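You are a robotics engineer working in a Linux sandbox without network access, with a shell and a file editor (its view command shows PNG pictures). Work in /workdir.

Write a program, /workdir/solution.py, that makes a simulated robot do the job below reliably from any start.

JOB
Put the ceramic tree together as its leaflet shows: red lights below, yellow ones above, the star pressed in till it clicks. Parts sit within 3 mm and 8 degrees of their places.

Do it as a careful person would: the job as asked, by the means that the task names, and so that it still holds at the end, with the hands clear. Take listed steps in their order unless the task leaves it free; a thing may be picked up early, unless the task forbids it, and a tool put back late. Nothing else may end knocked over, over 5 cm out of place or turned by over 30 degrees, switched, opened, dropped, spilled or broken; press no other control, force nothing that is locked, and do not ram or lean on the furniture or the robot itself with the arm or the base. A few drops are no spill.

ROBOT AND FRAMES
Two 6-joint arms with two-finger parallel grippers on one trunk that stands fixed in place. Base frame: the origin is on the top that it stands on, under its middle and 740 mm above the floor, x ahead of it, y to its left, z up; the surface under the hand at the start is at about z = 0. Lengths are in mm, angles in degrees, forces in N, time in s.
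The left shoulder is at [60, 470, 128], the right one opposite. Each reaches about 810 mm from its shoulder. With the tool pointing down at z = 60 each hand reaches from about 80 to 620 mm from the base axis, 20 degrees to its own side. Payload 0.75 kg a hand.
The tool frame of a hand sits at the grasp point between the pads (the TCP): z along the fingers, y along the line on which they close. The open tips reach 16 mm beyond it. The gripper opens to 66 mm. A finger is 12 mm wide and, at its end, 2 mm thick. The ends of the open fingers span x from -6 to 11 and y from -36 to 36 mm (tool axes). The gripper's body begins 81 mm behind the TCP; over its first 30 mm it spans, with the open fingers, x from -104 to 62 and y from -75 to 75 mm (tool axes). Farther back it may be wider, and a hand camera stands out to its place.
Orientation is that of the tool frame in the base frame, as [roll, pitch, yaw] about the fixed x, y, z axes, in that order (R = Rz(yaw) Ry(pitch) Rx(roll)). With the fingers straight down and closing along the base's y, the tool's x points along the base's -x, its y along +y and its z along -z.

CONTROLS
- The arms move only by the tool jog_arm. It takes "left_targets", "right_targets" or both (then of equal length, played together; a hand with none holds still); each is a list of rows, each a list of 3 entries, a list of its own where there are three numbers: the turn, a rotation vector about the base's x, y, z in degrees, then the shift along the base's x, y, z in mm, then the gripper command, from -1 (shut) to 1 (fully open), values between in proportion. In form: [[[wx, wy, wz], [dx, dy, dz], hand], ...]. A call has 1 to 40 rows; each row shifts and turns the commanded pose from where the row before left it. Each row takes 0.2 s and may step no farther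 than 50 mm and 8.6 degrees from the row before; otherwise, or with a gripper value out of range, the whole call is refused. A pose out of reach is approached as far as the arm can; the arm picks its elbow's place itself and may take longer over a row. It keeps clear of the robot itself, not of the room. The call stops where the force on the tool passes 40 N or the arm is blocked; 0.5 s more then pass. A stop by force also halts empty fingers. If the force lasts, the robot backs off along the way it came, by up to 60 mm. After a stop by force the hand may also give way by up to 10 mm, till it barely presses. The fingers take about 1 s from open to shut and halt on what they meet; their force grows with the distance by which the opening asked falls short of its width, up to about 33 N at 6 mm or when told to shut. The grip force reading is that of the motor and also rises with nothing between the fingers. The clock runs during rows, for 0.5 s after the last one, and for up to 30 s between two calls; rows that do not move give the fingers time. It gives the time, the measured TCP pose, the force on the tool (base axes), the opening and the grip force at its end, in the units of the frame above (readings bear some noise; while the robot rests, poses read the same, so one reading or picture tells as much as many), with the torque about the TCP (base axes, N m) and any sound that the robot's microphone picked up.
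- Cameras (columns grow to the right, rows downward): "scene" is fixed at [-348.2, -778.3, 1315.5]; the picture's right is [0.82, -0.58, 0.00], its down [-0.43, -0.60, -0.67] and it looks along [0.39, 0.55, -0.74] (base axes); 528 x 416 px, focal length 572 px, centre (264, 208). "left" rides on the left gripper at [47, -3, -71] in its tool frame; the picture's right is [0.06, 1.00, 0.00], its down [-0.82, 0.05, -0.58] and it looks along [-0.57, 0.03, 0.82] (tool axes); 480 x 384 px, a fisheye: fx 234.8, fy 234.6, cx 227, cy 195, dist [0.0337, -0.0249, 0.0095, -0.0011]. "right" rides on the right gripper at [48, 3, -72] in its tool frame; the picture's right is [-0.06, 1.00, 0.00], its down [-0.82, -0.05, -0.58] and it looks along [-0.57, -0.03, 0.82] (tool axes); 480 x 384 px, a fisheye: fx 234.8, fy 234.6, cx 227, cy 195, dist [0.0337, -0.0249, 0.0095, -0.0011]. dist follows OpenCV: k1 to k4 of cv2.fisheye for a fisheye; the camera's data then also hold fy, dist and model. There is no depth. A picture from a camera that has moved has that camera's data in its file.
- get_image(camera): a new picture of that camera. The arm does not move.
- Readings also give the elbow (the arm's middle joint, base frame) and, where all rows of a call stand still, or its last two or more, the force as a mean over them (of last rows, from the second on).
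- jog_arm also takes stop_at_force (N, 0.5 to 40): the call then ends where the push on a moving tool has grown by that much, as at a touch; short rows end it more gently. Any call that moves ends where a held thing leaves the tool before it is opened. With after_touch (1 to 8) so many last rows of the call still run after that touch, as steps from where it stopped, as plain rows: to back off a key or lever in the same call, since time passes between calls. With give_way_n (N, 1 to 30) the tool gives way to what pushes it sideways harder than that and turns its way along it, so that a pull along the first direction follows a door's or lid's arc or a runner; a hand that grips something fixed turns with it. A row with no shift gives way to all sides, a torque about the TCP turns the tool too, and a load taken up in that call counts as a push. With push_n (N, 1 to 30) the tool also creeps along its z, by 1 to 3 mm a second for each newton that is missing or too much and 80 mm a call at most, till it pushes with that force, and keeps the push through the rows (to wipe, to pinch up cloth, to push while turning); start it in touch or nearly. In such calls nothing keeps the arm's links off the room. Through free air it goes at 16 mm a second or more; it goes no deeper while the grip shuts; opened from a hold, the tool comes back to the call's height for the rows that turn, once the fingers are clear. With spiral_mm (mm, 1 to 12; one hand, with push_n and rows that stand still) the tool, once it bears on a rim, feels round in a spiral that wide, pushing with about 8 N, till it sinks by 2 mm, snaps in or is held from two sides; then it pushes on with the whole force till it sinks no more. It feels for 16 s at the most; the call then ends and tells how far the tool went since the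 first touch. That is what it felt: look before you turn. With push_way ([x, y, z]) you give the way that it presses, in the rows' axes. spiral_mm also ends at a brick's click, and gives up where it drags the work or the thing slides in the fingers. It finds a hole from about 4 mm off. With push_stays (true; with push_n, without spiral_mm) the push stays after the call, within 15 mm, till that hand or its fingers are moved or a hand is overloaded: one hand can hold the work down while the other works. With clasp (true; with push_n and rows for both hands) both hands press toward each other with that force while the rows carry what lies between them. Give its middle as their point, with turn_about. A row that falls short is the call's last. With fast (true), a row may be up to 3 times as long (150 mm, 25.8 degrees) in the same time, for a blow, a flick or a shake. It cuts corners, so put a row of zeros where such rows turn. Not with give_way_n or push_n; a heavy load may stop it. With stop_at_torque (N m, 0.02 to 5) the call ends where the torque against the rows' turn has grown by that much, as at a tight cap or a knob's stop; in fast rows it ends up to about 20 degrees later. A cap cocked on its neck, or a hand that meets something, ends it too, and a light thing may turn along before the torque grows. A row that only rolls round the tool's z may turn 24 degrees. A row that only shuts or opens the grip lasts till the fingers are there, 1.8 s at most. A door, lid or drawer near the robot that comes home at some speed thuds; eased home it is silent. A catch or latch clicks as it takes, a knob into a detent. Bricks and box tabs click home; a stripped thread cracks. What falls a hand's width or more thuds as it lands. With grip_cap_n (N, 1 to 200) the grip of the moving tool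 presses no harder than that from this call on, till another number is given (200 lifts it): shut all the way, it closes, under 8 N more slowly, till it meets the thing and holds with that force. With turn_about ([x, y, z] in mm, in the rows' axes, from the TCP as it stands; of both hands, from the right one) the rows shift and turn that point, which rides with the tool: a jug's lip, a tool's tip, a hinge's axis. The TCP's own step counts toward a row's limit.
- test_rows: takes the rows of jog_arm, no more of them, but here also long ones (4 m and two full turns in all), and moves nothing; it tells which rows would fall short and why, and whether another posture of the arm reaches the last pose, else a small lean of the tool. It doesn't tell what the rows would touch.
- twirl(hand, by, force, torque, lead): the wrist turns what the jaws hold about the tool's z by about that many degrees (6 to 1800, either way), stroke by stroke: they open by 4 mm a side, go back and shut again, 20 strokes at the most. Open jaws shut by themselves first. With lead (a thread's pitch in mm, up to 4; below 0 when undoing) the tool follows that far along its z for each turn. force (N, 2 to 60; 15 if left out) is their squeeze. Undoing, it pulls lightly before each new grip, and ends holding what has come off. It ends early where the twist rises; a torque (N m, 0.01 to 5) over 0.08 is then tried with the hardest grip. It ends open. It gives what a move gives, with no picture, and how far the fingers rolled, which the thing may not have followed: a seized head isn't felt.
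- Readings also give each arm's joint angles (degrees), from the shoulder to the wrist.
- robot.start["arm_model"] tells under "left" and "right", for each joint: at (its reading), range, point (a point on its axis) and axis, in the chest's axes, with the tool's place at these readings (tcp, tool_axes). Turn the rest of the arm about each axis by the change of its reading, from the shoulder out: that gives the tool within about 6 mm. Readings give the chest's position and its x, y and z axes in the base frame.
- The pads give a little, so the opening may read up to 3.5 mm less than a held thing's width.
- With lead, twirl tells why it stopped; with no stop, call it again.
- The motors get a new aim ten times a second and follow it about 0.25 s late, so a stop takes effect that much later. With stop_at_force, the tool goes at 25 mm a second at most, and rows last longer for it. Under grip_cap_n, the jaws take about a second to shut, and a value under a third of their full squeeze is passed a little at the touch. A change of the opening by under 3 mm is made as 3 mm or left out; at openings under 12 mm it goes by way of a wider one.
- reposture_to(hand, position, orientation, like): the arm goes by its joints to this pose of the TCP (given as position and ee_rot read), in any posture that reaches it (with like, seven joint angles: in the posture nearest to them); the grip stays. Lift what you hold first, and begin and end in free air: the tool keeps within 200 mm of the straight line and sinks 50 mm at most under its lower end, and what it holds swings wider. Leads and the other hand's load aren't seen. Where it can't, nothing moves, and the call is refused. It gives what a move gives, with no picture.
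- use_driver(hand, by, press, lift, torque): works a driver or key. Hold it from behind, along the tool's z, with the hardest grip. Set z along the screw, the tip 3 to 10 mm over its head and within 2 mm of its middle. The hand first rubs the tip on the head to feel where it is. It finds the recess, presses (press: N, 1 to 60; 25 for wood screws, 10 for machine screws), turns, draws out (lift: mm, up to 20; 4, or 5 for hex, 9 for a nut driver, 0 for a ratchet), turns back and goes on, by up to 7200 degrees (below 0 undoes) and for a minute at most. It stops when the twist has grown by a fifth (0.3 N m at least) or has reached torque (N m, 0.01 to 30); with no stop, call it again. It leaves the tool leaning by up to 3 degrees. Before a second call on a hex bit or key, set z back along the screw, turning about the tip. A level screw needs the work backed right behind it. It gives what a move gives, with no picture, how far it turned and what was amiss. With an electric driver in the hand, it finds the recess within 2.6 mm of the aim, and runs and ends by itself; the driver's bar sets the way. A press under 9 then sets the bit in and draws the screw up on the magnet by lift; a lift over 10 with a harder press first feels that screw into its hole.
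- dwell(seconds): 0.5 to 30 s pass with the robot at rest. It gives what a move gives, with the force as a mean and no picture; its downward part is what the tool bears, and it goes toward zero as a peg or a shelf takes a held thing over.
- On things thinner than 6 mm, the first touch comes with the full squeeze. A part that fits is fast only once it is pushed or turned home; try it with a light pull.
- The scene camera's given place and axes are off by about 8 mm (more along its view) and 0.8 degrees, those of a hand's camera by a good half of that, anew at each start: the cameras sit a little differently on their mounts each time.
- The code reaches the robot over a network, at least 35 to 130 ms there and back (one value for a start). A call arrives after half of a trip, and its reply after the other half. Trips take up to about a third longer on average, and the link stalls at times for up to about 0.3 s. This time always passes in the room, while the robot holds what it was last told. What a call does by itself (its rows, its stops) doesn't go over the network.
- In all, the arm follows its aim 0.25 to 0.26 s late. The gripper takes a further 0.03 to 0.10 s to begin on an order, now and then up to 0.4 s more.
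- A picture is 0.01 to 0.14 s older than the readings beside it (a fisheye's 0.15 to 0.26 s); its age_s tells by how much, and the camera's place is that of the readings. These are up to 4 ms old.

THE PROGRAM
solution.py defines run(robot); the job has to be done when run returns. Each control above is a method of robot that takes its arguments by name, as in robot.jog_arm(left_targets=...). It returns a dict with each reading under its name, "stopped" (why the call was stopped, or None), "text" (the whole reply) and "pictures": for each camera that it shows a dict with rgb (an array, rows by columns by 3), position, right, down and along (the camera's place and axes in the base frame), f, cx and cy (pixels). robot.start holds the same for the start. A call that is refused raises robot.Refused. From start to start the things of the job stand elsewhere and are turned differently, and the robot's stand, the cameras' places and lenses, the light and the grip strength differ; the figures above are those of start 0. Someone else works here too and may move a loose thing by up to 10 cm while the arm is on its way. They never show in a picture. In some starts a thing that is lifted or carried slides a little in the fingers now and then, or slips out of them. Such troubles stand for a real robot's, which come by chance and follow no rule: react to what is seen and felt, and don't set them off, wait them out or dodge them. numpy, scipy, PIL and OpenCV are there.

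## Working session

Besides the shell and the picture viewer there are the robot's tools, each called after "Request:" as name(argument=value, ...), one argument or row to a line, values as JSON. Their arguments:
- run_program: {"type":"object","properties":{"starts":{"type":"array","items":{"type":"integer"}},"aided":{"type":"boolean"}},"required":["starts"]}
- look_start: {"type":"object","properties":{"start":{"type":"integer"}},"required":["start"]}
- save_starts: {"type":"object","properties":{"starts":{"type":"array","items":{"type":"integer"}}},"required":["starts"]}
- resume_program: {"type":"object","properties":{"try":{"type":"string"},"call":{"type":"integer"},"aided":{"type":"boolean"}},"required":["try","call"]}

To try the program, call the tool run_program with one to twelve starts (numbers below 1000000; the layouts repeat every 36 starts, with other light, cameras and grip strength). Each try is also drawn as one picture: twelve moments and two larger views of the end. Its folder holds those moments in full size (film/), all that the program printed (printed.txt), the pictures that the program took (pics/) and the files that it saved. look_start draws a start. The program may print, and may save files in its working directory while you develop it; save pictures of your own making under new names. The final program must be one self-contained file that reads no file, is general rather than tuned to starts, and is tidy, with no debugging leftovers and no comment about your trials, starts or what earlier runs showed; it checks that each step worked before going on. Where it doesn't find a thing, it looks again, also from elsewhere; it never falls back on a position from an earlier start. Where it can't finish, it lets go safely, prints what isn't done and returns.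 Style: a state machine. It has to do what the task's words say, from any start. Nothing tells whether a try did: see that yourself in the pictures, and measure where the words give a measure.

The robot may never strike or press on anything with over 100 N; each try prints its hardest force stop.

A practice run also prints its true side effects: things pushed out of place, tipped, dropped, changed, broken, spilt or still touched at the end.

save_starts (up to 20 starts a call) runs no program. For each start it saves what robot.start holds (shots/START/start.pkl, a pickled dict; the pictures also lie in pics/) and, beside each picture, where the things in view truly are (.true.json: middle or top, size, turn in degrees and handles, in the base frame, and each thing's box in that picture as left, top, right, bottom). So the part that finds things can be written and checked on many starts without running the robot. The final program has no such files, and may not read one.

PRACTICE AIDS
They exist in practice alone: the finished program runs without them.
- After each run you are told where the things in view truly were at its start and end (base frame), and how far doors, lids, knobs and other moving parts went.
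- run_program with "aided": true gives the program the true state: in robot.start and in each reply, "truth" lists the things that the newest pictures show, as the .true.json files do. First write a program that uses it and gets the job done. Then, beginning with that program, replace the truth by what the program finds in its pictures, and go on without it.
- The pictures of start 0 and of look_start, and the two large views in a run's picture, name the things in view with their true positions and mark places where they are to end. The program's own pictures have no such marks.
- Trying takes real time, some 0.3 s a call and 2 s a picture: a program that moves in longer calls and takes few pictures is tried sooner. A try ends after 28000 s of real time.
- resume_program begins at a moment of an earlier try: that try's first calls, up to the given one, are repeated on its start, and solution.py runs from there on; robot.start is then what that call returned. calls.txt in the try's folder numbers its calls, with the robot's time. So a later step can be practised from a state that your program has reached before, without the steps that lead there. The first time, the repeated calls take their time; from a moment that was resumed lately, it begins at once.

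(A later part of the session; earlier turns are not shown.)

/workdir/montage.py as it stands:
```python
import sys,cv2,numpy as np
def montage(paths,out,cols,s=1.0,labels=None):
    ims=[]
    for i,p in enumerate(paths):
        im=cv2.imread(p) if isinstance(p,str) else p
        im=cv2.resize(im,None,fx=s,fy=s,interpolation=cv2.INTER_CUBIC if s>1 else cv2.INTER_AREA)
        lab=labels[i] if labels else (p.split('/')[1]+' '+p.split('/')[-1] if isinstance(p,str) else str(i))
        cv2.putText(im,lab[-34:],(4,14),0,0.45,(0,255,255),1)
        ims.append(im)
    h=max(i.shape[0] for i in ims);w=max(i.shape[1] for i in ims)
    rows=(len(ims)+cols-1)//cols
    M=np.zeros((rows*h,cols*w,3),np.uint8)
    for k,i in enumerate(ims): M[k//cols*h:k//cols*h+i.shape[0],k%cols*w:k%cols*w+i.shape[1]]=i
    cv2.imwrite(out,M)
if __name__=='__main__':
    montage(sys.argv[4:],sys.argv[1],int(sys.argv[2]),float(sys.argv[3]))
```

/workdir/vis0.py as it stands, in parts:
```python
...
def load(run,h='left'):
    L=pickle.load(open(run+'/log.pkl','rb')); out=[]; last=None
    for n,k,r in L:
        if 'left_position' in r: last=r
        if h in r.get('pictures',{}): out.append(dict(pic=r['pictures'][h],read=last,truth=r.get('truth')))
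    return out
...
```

Request:
run_program(
  starts=[0,7,12,22,33,34],
  aided=true,
)

```text
start 0: the program ran to its end; ended at 303 s after 115 calls; force stops 0; side effects: none; picture: runs/015_start0/film.png
truly, at the start (base frame, mm): tree base middle [267.0, 178.0, 26.0], turned -175.0 degrees; large tree tier middle [236.0, 376.0, 33.0], turned 165.0 degrees; red peg light middle [445.0, -100.0, 19.0], turned -40.0 degrees; red peg light middle [415.0, 118.0, 19.0], turned 44.0 degrees; red peg light middle [453.0, 125.0, 19.0], turned -145.0 degrees; red peg light middle [360.0, -64.0, 19.0], turned 163.0 degrees; medium tree tier middle [487.0, 23.0, 31.0], turned -89.0 degrees; yellow peg light middle [198.0, 6.0, 19.0], turned 15.0 degrees; yellow peg light middle [369.0, 158.0, 19.0], turned 91.0 degrees; yellow peg light middle [354.0, -98.0, 19.0], turned -176.0 degrees; yellow peg light middle [384.0, 18.0, 19.0], turned 27.0 degrees; small tree tier middle [487.0, 228.0, 30.0], turned 27.0 degrees; star middle [223.0, -173.0, 6.0], turned -113.0 degrees; peg block middle [290.0, -25.0, 8.0], turned -90.0 degrees; long brown ray middle [379.0, -266.0, 14.0], turned 90.0 degrees; long brown ray middle [286.0, -266.0, 14.0], turned 88.0 degrees
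truly, at the end (base frame, mm): tree base middle [267.0, 178.0, 26.0], turned -175.0 degrees; large tree tier middle [236.0, 376.0, 33.0], turned 165.0 degrees; red peg light middle [445.0, -100.0, 19.0], turned -40.0 degrees; red peg light middle [415.0, 118.0, 19.0], turned 44.0 degrees; red peg light middle [453.0, 125.0, 19.0], turned -145.0 degrees; red peg light middle [360.0, -64.0, 19.0], turned 163.0 degrees; medium tree tier middle [487.0, 23.0, 31.0], turned -89.0 degrees; yellow peg light middle [198.0, 6.0, 19.0], turned 15.0 degrees; yellow peg light middle [369.0, 158.0, 19.0], turned 91.0 degrees; yellow peg light middle [354.0, -98.0, 19.0], turned -176.0 degrees; yellow peg light middle [384.0, 18.0, 19.0], turned 27.0 degrees; small tree tier middle [487.0, 228.0, 30.0], turned 27.0 degrees; star middle [223.0, -173.0, 6.0], turned -113.0 degrees; clock back middle [365.0, -530.0, 28.0], turned -90.0 degrees; short teal ray middle [332.0, -280.0, 14.0], turned 88.0 degrees; long brown ray middle [286.0, -266.0, 14.0], turned 88.0 degrees
short left [-46.  15.  77.  -0.  52.   0.] [ 0.9 -0.6 -0.6 -3.1  0.9  2.4]
short left [-44.  25.  79.  -1.  47. -67.] [-0.6  0.7 -1.8  1.6  3.1 -1. ]
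short left [-28.  29.  65.   0.  86. -68.] [-0.7  2.  -5.2  1.3  6.   0.3]
short left [  7. -21. 102.  -0. 100.   7.] [-1.6  0.7 -3.3  1.6  1.9 -0.4]
short right [ -7. -21. 102.   0. 100.  -7.] [ 2.2  0.3 -3.4 -1.6  2.   0.6]

start 7: the program ran to its end; ended at 281 s after 107 calls; force stops 0; side effects: none; picture: runs/015_start7/film.png
truly, at the start (base frame, mm): tree base middle [203.0, 213.0, 26.0], turned -131.0 degrees; large tree tier middle [258.0, 484.0, 33.0], turned 126.0 degrees; red peg light middle [352.0, -211.0, 19.0], turned 28.0 degrees; red peg light middle [522.0, 69.0, 19.0], turned -16.0 degrees; red peg light middle [130.0, 24.0, 19.0], turned -44.0 degrees; red peg light middle [197.0, -224.0, 19.0], turned 140.0 degrees; medium tree tier middle [460.0, -54.0, 31.0], turned -61.0 degrees; yellow peg light middle [469.0, 131.0, 19.0], turned -94.0 degrees; yellow peg light middle [401.0, 134.0, 19.0], turned -1.0 degrees; yellow peg light middle [324.0, 89.0, 19.0], turned 122.0 degrees; yellow peg light middle [185.0, 38.0, 19.0], turned 89.0 degrees; small tree tier middle [477.0, 276.0, 30.0], turned -170.0 degrees; star middle [341.0, 149.0, 6.0], turned 95.0 degrees; peg block middle [290.0, -75.0, 8.0], turned -90.0 degrees; long brown ray middle [379.0, -316.0, 14.0], turned 90.0 degrees; long brown ray middle [285.0, -316.0, 14.0], turned 88.0 degrees
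truly, at the end (base frame, mm): tree base middle [203.0, 213.0, 26.0], turned -131.0 degrees; large tree tier middle [258.0, 484.0, 33.0], turned 126.0 degrees; red peg light middle [352.0, -211.0, 19.0], turned 28.0 degrees; red peg light middle [522.0, 69.0, 19.0], turned -16.0 degrees; red peg light middle [130.0, 24.0, 19.0], turned -44.0 degrees; red peg light middle [197.0, -224.0, 19.0], turned 140.0 degrees; medium tree tier middle [460.0, -54.0, 31.0], turned -61.0 degrees; yellow peg light middle [469.0, 131.0, 19.0], turned -94.0 degrees; yellow peg light middle [401.0, 134.0, 19.0], turned -1.0 degrees; yellow peg light middle [324.0, 89.0, 19.0], turned 122.0 degrees; yellow peg light middle [185.0, 38.0, 19.0], turned 89.0 degrees; small tree tier middle [477.0, 276.0, 30.0], turned -170.0 degrees; star middle [341.0, 149.0, 6.0], turned 95.0 degrees; clock back middle [365.0, -580.0, 28.0], turned -90.0 degrees; short teal ray middle [332.0, -330.0, 14.0], turned 88.0 degrees; long brown ray middle [285.0, -316.0, 14.0], turned 88.0 degrees
short left [-23.  22.  76.   0.  82. -68.] [-1.   1.2 -3.3  1.5  4.4 -0.4]
short right [ 46.   8. 110.   0.  17.  -0.] [ 1.1  1.2 -1.2 -5.7  1.6  5.8]
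short right [ -7. -21. 102.   0. 100.  -7.] [ 1.9  0.7 -3.7 -1.9  2.2  0.6]

start 12: the program ran to its end; ended at 316 s after 123 calls; force stops 0; side effects: none; picture: runs/015_start12/film.png
truly, at the start (base frame, mm): tree base middle [320.0, 245.0, 26.0], turned -89.0 degrees; large tree tier middle [236.0, 443.0, 33.0], turned 5.0 degrees; red peg light middle [171.0, 187.0, 19.0], turned -95.0 degrees; red peg light middle [470.0, 248.0, 19.0], turned 174.0 degrees; red peg light middle [260.0, 142.0, 19.0], turned 143.0 degrees; red peg light middle [463.0, -65.0, 19.0], turned 152.0 degrees; medium tree tier middle [466.0, 71.0, 31.0], turned -104.0 degrees; yellow peg light middle [464.0, 203.0, 19.0], turned 24.0 degrees; yellow peg light middle [146.0, 99.0, 19.0], turned -1.0 degrees; yellow peg light middle [338.0, -170.0, 19.0], turned -178.0 degrees; yellow peg light middle [385.0, -132.0, 19.0], turned -162.0 degrees; small tree tier middle [457.0, 319.0, 30.0], turned 77.0 degrees; star middle [152.0, 2.0, 6.0], turned 127.0 degrees; clock back middle [365.0, -530.0, 28.0], turned -90.0 degrees; short teal ray middle [426.0, -280.0, 14.0], turned 90.0 degrees; short teal ray middle [332.0, -280.0, 14.0], turned 88.0 degrees
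truly, at the end (base frame, mm): tree base middle [320.0, 245.0, 26.0], turned -89.0 degrees; large tree tier middle [236.0, 443.0, 33.0], turned 5.0 degrees; red peg light middle [171.0, 187.0, 19.0], turned -95.0 degrees; red peg light middle [470.0, 248.0, 19.0], turned 174.0 degrees; red peg light middle [260.0, 142.0, 19.0], turned 143.0 degrees; red peg light middle [463.0, -65.0, 19.0], turned 152.0 degrees; medium tree tier middle [466.0, 71.0, 31.0], turned -104.0 degrees; yellow peg light middle [464.0, 203.0, 19.0], turned 24.0 degrees; yellow peg light middle [146.0, 99.0, 19.0], turned -1.0 degrees; yellow peg light middle [338.0, -170.0, 19.0], turned -178.0 degrees; yellow peg light middle [385.0, -132.0, 19.0], turned -162.0 degrees; small tree tier middle [457.0, 319.0, 30.0], turned 77.0 degrees; star middle [152.0, 2.0, 6.0], turned 127.0 degrees; clock back middle [365.0, -530.0, 28.0], turned -90.0 degrees; short teal ray middle [332.0, -280.0, 14.0], turned 88.0 degrees; long brown ray middle [285.0, -266.0, 14.0], turned 88.0 degrees
short left [-45.   8. 109.  -0.  20.   0.] [ 0.8  1.1 -0.8 -3.9  1.5  4. ]
short right [ -7. -21. 102.   0. 100.  -7.] [ 1.8  0.4 -4.2 -1.8  2.5  0.7]

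start 22: the program ran to its end; ended at 326 s after 125 calls; force stops 0; side effects: none; picture: runs/015_start22/film.png
truly, at the start (base frame, mm): tree base middle [262.0, 144.0, 26.0], turned 84.0 degrees; large tree tier middle [269.0, 416.0, 33.0], turned 118.0 degrees; red peg light middle [143.0, 169.0, 19.0], turned -136.0 degrees; red peg light middle [219.0, 257.0, 19.0], turned 100.0 degrees; red peg light middle [272.0, 41.0, 19.0], turned 145.0 degrees; red peg light middle [172.0, 25.0, 19.0], turned -81.0 degrees; medium tree tier middle [369.0, -161.0, 31.0], turned -25.0 degrees; yellow peg light middle [218.0, -123.0, 25.0], turned 85.0 degrees; yellow peg light middle [141.0, 94.0, 19.0], turned -144.0 degrees; yellow peg light middle [236.0, -267.0, 19.0], turned 101.0 degrees; small tree tier middle [393.0, 146.0, 30.0], turned -78.0 degrees; star middle [336.0, -37.0, 6.0], turned 91.0 degrees; peg block middle [199.0, -131.0, 8.0], turned -90.0 degrees; tree leaflet middle [574.0, 80.0, 133.0], turned -90.0 degrees; long brown ray middle [373.0, -366.0, 14.0], turned 92.0 degrees; long brown ray middle [279.0, -366.0, 14.0], turned 90.0 degrees
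truly, at the end (base frame, mm): tree base middle [262.0, 144.0, 26.0], turned 84.0 degrees; large tree tier middle [269.0, 416.0, 33.0], turned 118.0 degrees; red peg light middle [143.0, 169.0, 19.0], turned -136.0 degrees; red peg light middle [219.0, 257.0, 19.0], turned 100.0 degrees; red peg light middle [272.0, 41.0, 19.0], turned 145.0 degrees; red peg light middle [172.0, 25.0, 19.0], turned -81.0 degrees; medium tree tier middle [369.0, -161.0, 31.0], turned -25.0 degrees; yellow peg light middle [218.0, -123.0, 25.0], turned 85.0 degrees; yellow peg light middle [141.0, 94.0, 19.0], turned -144.0 degrees; yellow peg light middle [236.0, -267.0, 19.0], turned 101.0 degrees; small tree tier middle [393.0, 146.0, 30.0], turned -78.0 degrees; star middle [336.0, -37.0, 6.0], turned 91.0 degrees; short teal ray middle [326.0, -380.0, 14.0], turned 90.0 degrees; long brown ray middle [279.0, -366.0, 14.0], turned 90.0 degrees; short teal ray middle [232.0, -380.0, 14.0], turned 88.0 degrees; ray rest middle [300.0, -375.0, 5.0], turned -90.0 degrees
stopped stopped in row 9 (left hand): the arm was blocked (upper arm on something outside); the commanded pose is now the measured one
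short left [-83. -30. 127.  16.  54. -67.] [-0.2  3.1 -0.1  0.5 -0.1 -1.7]
short left [-42.  23.  74.   0.  82. -68.] [-1.2  1.4 -3.8  1.8  4.9 -0.2]
short right [ 47.  18.  83.   0.  79. -68.] [-0.9  1.  -2.8  1.2  4.4 -0.7]

start 33: the program ran to its end; ended at 332 s after 131 calls; force stops 0; side effects: none; picture: runs/015_start33/film.png
truly, at the start (base frame, mm): tree base middle [393.0, 201.0, 26.0], turned 78.0 degrees; large tree tier middle [167.0, 258.0, 33.0], turned 110.0 degrees; red peg light middle [380.0, 96.0, 19.0], turned 54.0 degrees; red peg light middle [134.0, -138.0, 19.0], turned 114.0 degrees; red peg light middle [274.0, 1.0, 6.0], turned -5.0 degrees; red peg light middle [352.0, -179.0, 19.0], turned 31.0 degrees; medium tree tier middle [377.0, -18.0, 31.0], turned 8.0 degrees; yellow peg light middle [166.0, 18.0, 19.0], turned 20.0 degrees; yellow peg light middle [284.0, 121.0, 19.0], turned -160.0 degrees; yellow peg light middle [304.0, -133.0, 19.0], turned -35.0 degrees; small tree tier middle [355.0, 359.0, 30.0], turned -65.0 degrees; star middle [448.0, -133.0, 6.0], turned -102.0 degrees; peg block middle [234.0, -122.0, 8.0], turned -95.0 degrees; tree leaflet middle [599.0, 154.0, 133.0], turned -90.0 degrees; long brown ray middle [329.0, -316.0, 14.0], turned 90.0 degrees; ray rest middle [350.0, -325.0, 5.0], turned -90.0 degrees
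truly, at the end (base frame, mm): tree base middle [393.0, 201.0, 26.0], turned 78.0 degrees; large tree tier middle [167.0, 258.0, 33.0], turned 110.0 degrees; red peg light middle [380.0, 96.0, 19.0], turned 54.0 degrees; red peg light middle [134.0, -138.0, 19.0], turned 114.0 degrees; red peg light middle [274.0, 1.0, 6.0], turned -5.0 degrees; red peg light middle [352.0, -179.0, 19.0], turned 31.0 degrees; medium tree tier middle [377.0, -18.0, 31.0], turned 8.0 degrees; yellow peg light middle [425.0, 85.0, 19.0], turned -123.0 degrees; yellow peg light middle [304.0, -133.0, 19.0], turned -35.0 degrees; small tree tier middle [355.0, 359.0, 30.0], turned -65.0 degrees; star middle [448.0, -133.0, 6.0], turned -102.0 degrees; clock back middle [316.0, -580.0, 28.0], turned -90.0 degrees; short teal ray middle [282.0, -330.0, 14.0], turned 88.0 degrees; long brown ray middle [329.0, -316.0, 14.0], turned 90.0 degrees; short teal ray middle [376.0, -330.0, 14.0], turned 90.0 degrees; long brown ray middle [236.0, -316.0, 14.0], turned 88.0 degrees
stopped stopped in row 16 (left hand): the arm was blocked (upper arm on something outside); the commanded pose is now the measured one
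short left [-63. -50. 143.   0.  62.  -0.] [  2.1  10.1  -4.7  -0.7   3.9 -14. ]
short left [-57.   9. 111.   0.  15.  -0.] [ 0.9  1.2 -0.6 -5.7  1.3  5.6]
short right [ 55.   7. 108.  -0.  27.   0.] [ 0.9  1.3 -1.3 -3.3  1.4  3. ]
short right [ 65.  17.  91. -28.  51.  76.] [ 0.3  2.3 -2.4  0.   3.4 -0.3]
short right [ -7. -21. 102.   0. 100.  -7.] [ 1.7  0.3 -3.6 -1.7  2.2  0.5]

start 34: the program ran to its end; ended at 285 s after 109 calls; force stops 0; side effects: none; picture: runs/015_start34/film.png
truly, at the start (base frame, mm): tree base middle [340.0, 114.0, 26.0], turned -90.0 degrees; large tree tier middle [264.0, 347.0, 33.0], turned 9.0 degrees; red peg light middle [186.0, 112.0, 19.0], turned -84.0 degrees; red peg light middle [221.0, 93.0, 19.0], turned -133.0 degrees; red peg light middle [567.0, -184.0, 19.0], turned -163.0 degrees; medium tree tier middle [452.0, -102.0, 31.0], turned -89.0 degrees; yellow peg light middle [177.0, -204.0, 19.0], turned 75.0 degrees; yellow peg light middle [462.0, 137.0, 19.0], turned 121.0 degrees; yellow peg light middle [465.0, -263.0, 19.0], turned 52.0 degrees; yellow peg light middle [361.0, -202.0, 6.0], turned 91.0 degrees; small tree tier middle [495.0, 287.0, 30.0], turned 56.0 degrees; star middle [124.0, -13.0, 6.0], turned -95.0 degrees; peg block middle [290.0, -125.0, 8.0], turned -90.0 degrees; long brown ray middle [286.0, -366.0, 14.0], turned 88.0 degrees; long brown ray middle [379.0, -366.0, 14.0], turned 90.0 degrees; short teal ray middle [332.0, -380.0, 14.0], turned 88.0 degrees
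truly, at the end (base frame, mm): tree base middle [340.0, 114.0, 26.0], turned -90.0 degrees; large tree tier middle [264.0, 347.0, 33.0], turned 9.0 degrees; red peg light middle [436.0, -6.0, 19.0], turned -37.0 degrees; red peg light middle [186.0, 112.0, 19.0], turned -84.0 degrees; red peg light middle [221.0, 93.0, 19.0], turned -133.0 degrees; red peg light middle [567.0, -184.0, 19.0], turned -163.0 degrees; medium tree tier middle [452.0, -102.0, 31.0], turned -89.0 degrees; yellow peg light middle [177.0, -204.0, 19.0], turned 75.0 degrees; yellow peg light middle [462.0, 137.0, 19.0], turned 121.0 degrees; yellow peg light middle [361.0, -202.0, 6.0], turned 91.0 degrees; small tree tier middle [495.0, 287.0, 30.0], turned 56.0 degrees; star middle [124.0, -13.0, 6.0], turned -95.0 degrees; short teal ray middle [332.0, -380.0, 14.0], turned 88.0 degrees; long brown ray middle [286.0, -366.0, 14.0], turned 88.0 degrees; clock back middle [366.0, -630.0, 28.0], turned -90.0 degrees; long brown ray middle [379.0, -366.0, 14.0], turned 90.0 degrees
short left [-31. -50. 143.  -0.  62.   0.] [ 3.5  3.4 -0.6 -1.6  0.2  1.7]
short left [-21.  25.  72.   0.  83. -68.] [-0.7  1.5 -4.   1.3  4.9 -0.3]
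short left [  7. -21. 102.  -0. 100.   7.] [-1.   0.3 -3.   1.4  1.6  0.3]
short right [ 45.  28.  67.  -0.  75. -68.] [-0.8  1.8 -4.4  1.3  5.1 -0.5]
short right [ -7. -21. 102.   0. 100.  -7.] [-1.3  0.8 -3.8  1.9  2.8 -0.1]
```

```bash
cd /workdir; ls runs/015_start22/film; grep -n . runs/015_start22/calls.txt | sed -n 1,3p; python - <<'E'
import pickle
exec(open('src/a_geometry.py').read())
for s in (22,33):
    P,T=pickle.load(open(f'runs/015_start{s}/pics.pkl','rb'))
    print(s,[(p['tag'][:5],p['read']['clock']) for p in P if p['hand']=='left'])
E
```

```text
00_0s.png
01_22s.png
02_41s.png
03_62s.png
04_85s.png
05_106s.png
06_130s.png
07_161s.png
08_199s.png
09_238s.png
10_280s.png
11_326s.png
1:1 4.4 s jog_arm
2:2 8.2 s jog_arm
3:3 8.3 s get_image
22 [('start', 0.0), ('surve', 8.2), ('surve', 11.1), ('surve', 15.5), ('surve', 17.8), ('star', 42.7), ('star', 47.0), ('star', 55.0), ('tree ', 63.5), ('tree ', 68.3), ('tree ', 76.4), ('tree ', 81.1), ('tree ', 85.1), ('tree ', 92.6), ('large', 101.0), ('large', 105.7), ('large', 113.7), ('large', 118.4), ('large', 121.9), ('large', 129.6), ('red p', 139.4), ('red p', 143.7), ('red p', 151.5), ('yello', 160.9), ('yello', 165.2), ('yello', 172.7), ('small', 181.1), ('small', 185.8), ('small', 194.2), ('small', 199.1), ('small', 203.2), ('small', 210.8)]
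33 [('start', 0.0), ('surve', 7.5), ('surve', 10.1), ('surve', 14.3), ('surve', 16.6), ('red p', 41.0), ('red p', 45.2), ('red p', 52.6), ('tree ', 60.7), ('tree ', 65.3), ('tree ', 73.3), ('tree ', 78.2), ('tree ', 82.0), ('tree ', 89.4), ('large', 97.3), ('large', 101.9), ('large', 109.9), ('large', 113.7), ('large', 116.5), ('large', 123.8), ('mediu', 132.6), ('mediu', 137.2), ('mediu', 145.4), ('mediu', 150.0), ('mediu', 154.7), ('mediu', 162.7), ('yello', 171.8), ('yello', 176.0), ('yello', 183.2), ('small', 191.2), ('small', 195.8), ('small', 203.8), ('small', 208.4), ('small', 212.0), ('small', 219.4)]
```

View /workdir/runs/015_start33/film.png

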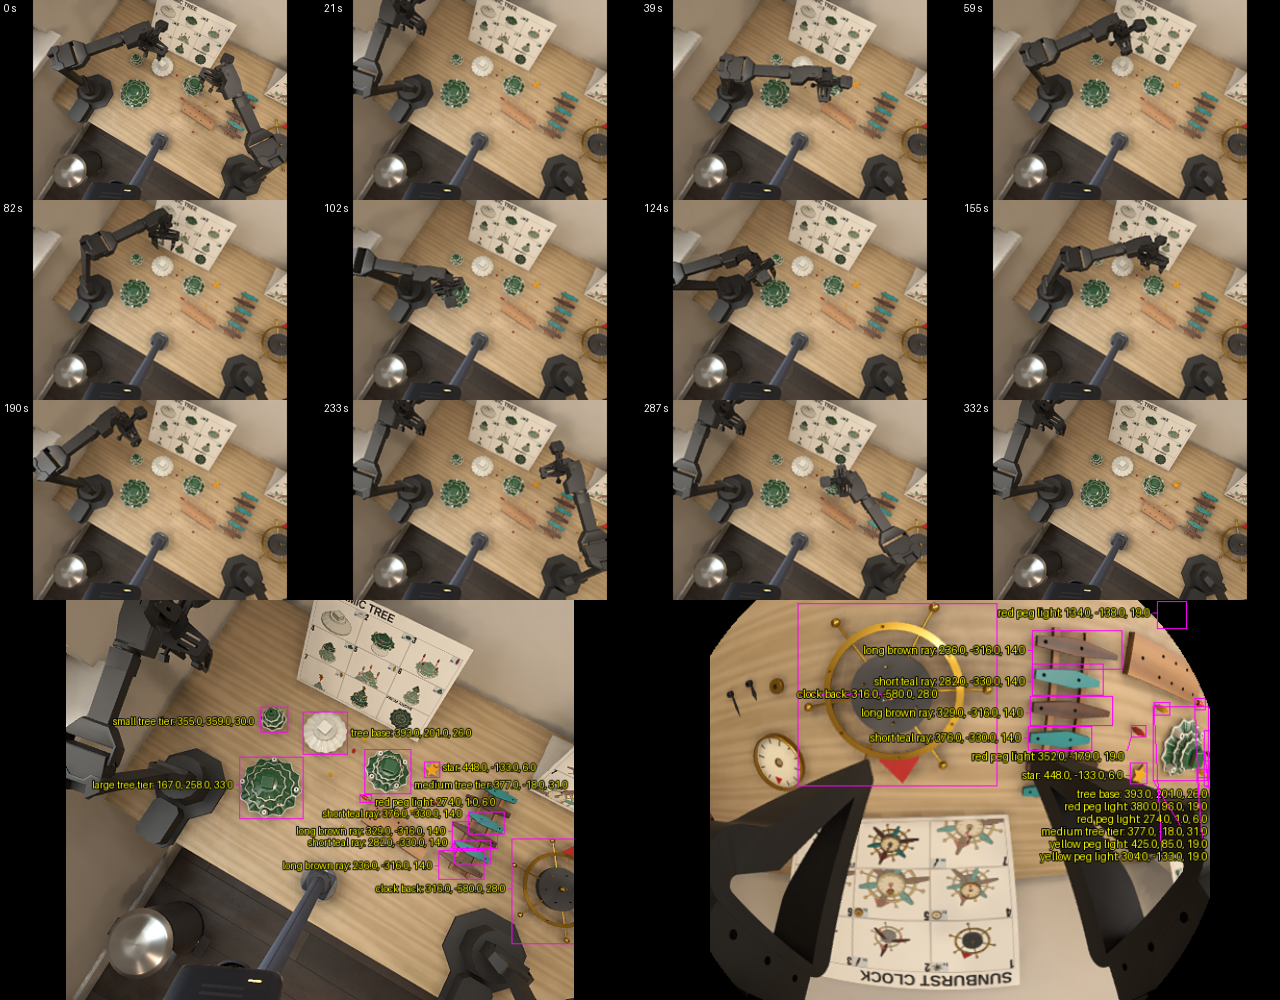

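```bash
cd /workdir; cat > data.py <<'E'
import pickle,glob,numpy as np
def D(s,run='015'): return pickle.load(open(f'runs/{run}_start{s}/pics.pkl','rb'))
def bgr(p): return np.ascontiguousarray(p['pic']['rgb'][...,::-1])
E
python - <<'E'
from data import *
from montage import montage
ims=[]
for s in (0,12,34):
    P,T=D(s); ims+=[bgr(p) for p in P if p['tag']=='survey'][1:]; print(len(ims))
montage(ims,'tmp/a.png',5,.8)
ims=[]
for s in (0,7,12,22,33,34):
    P,T=D(s); ims+=[bgr(p)[20:170,150:310] for p in P if p['tag']=='star'][:4]
montage(ims,'tmp/b.png',6,2)
E
```

```text
5
10
15
```

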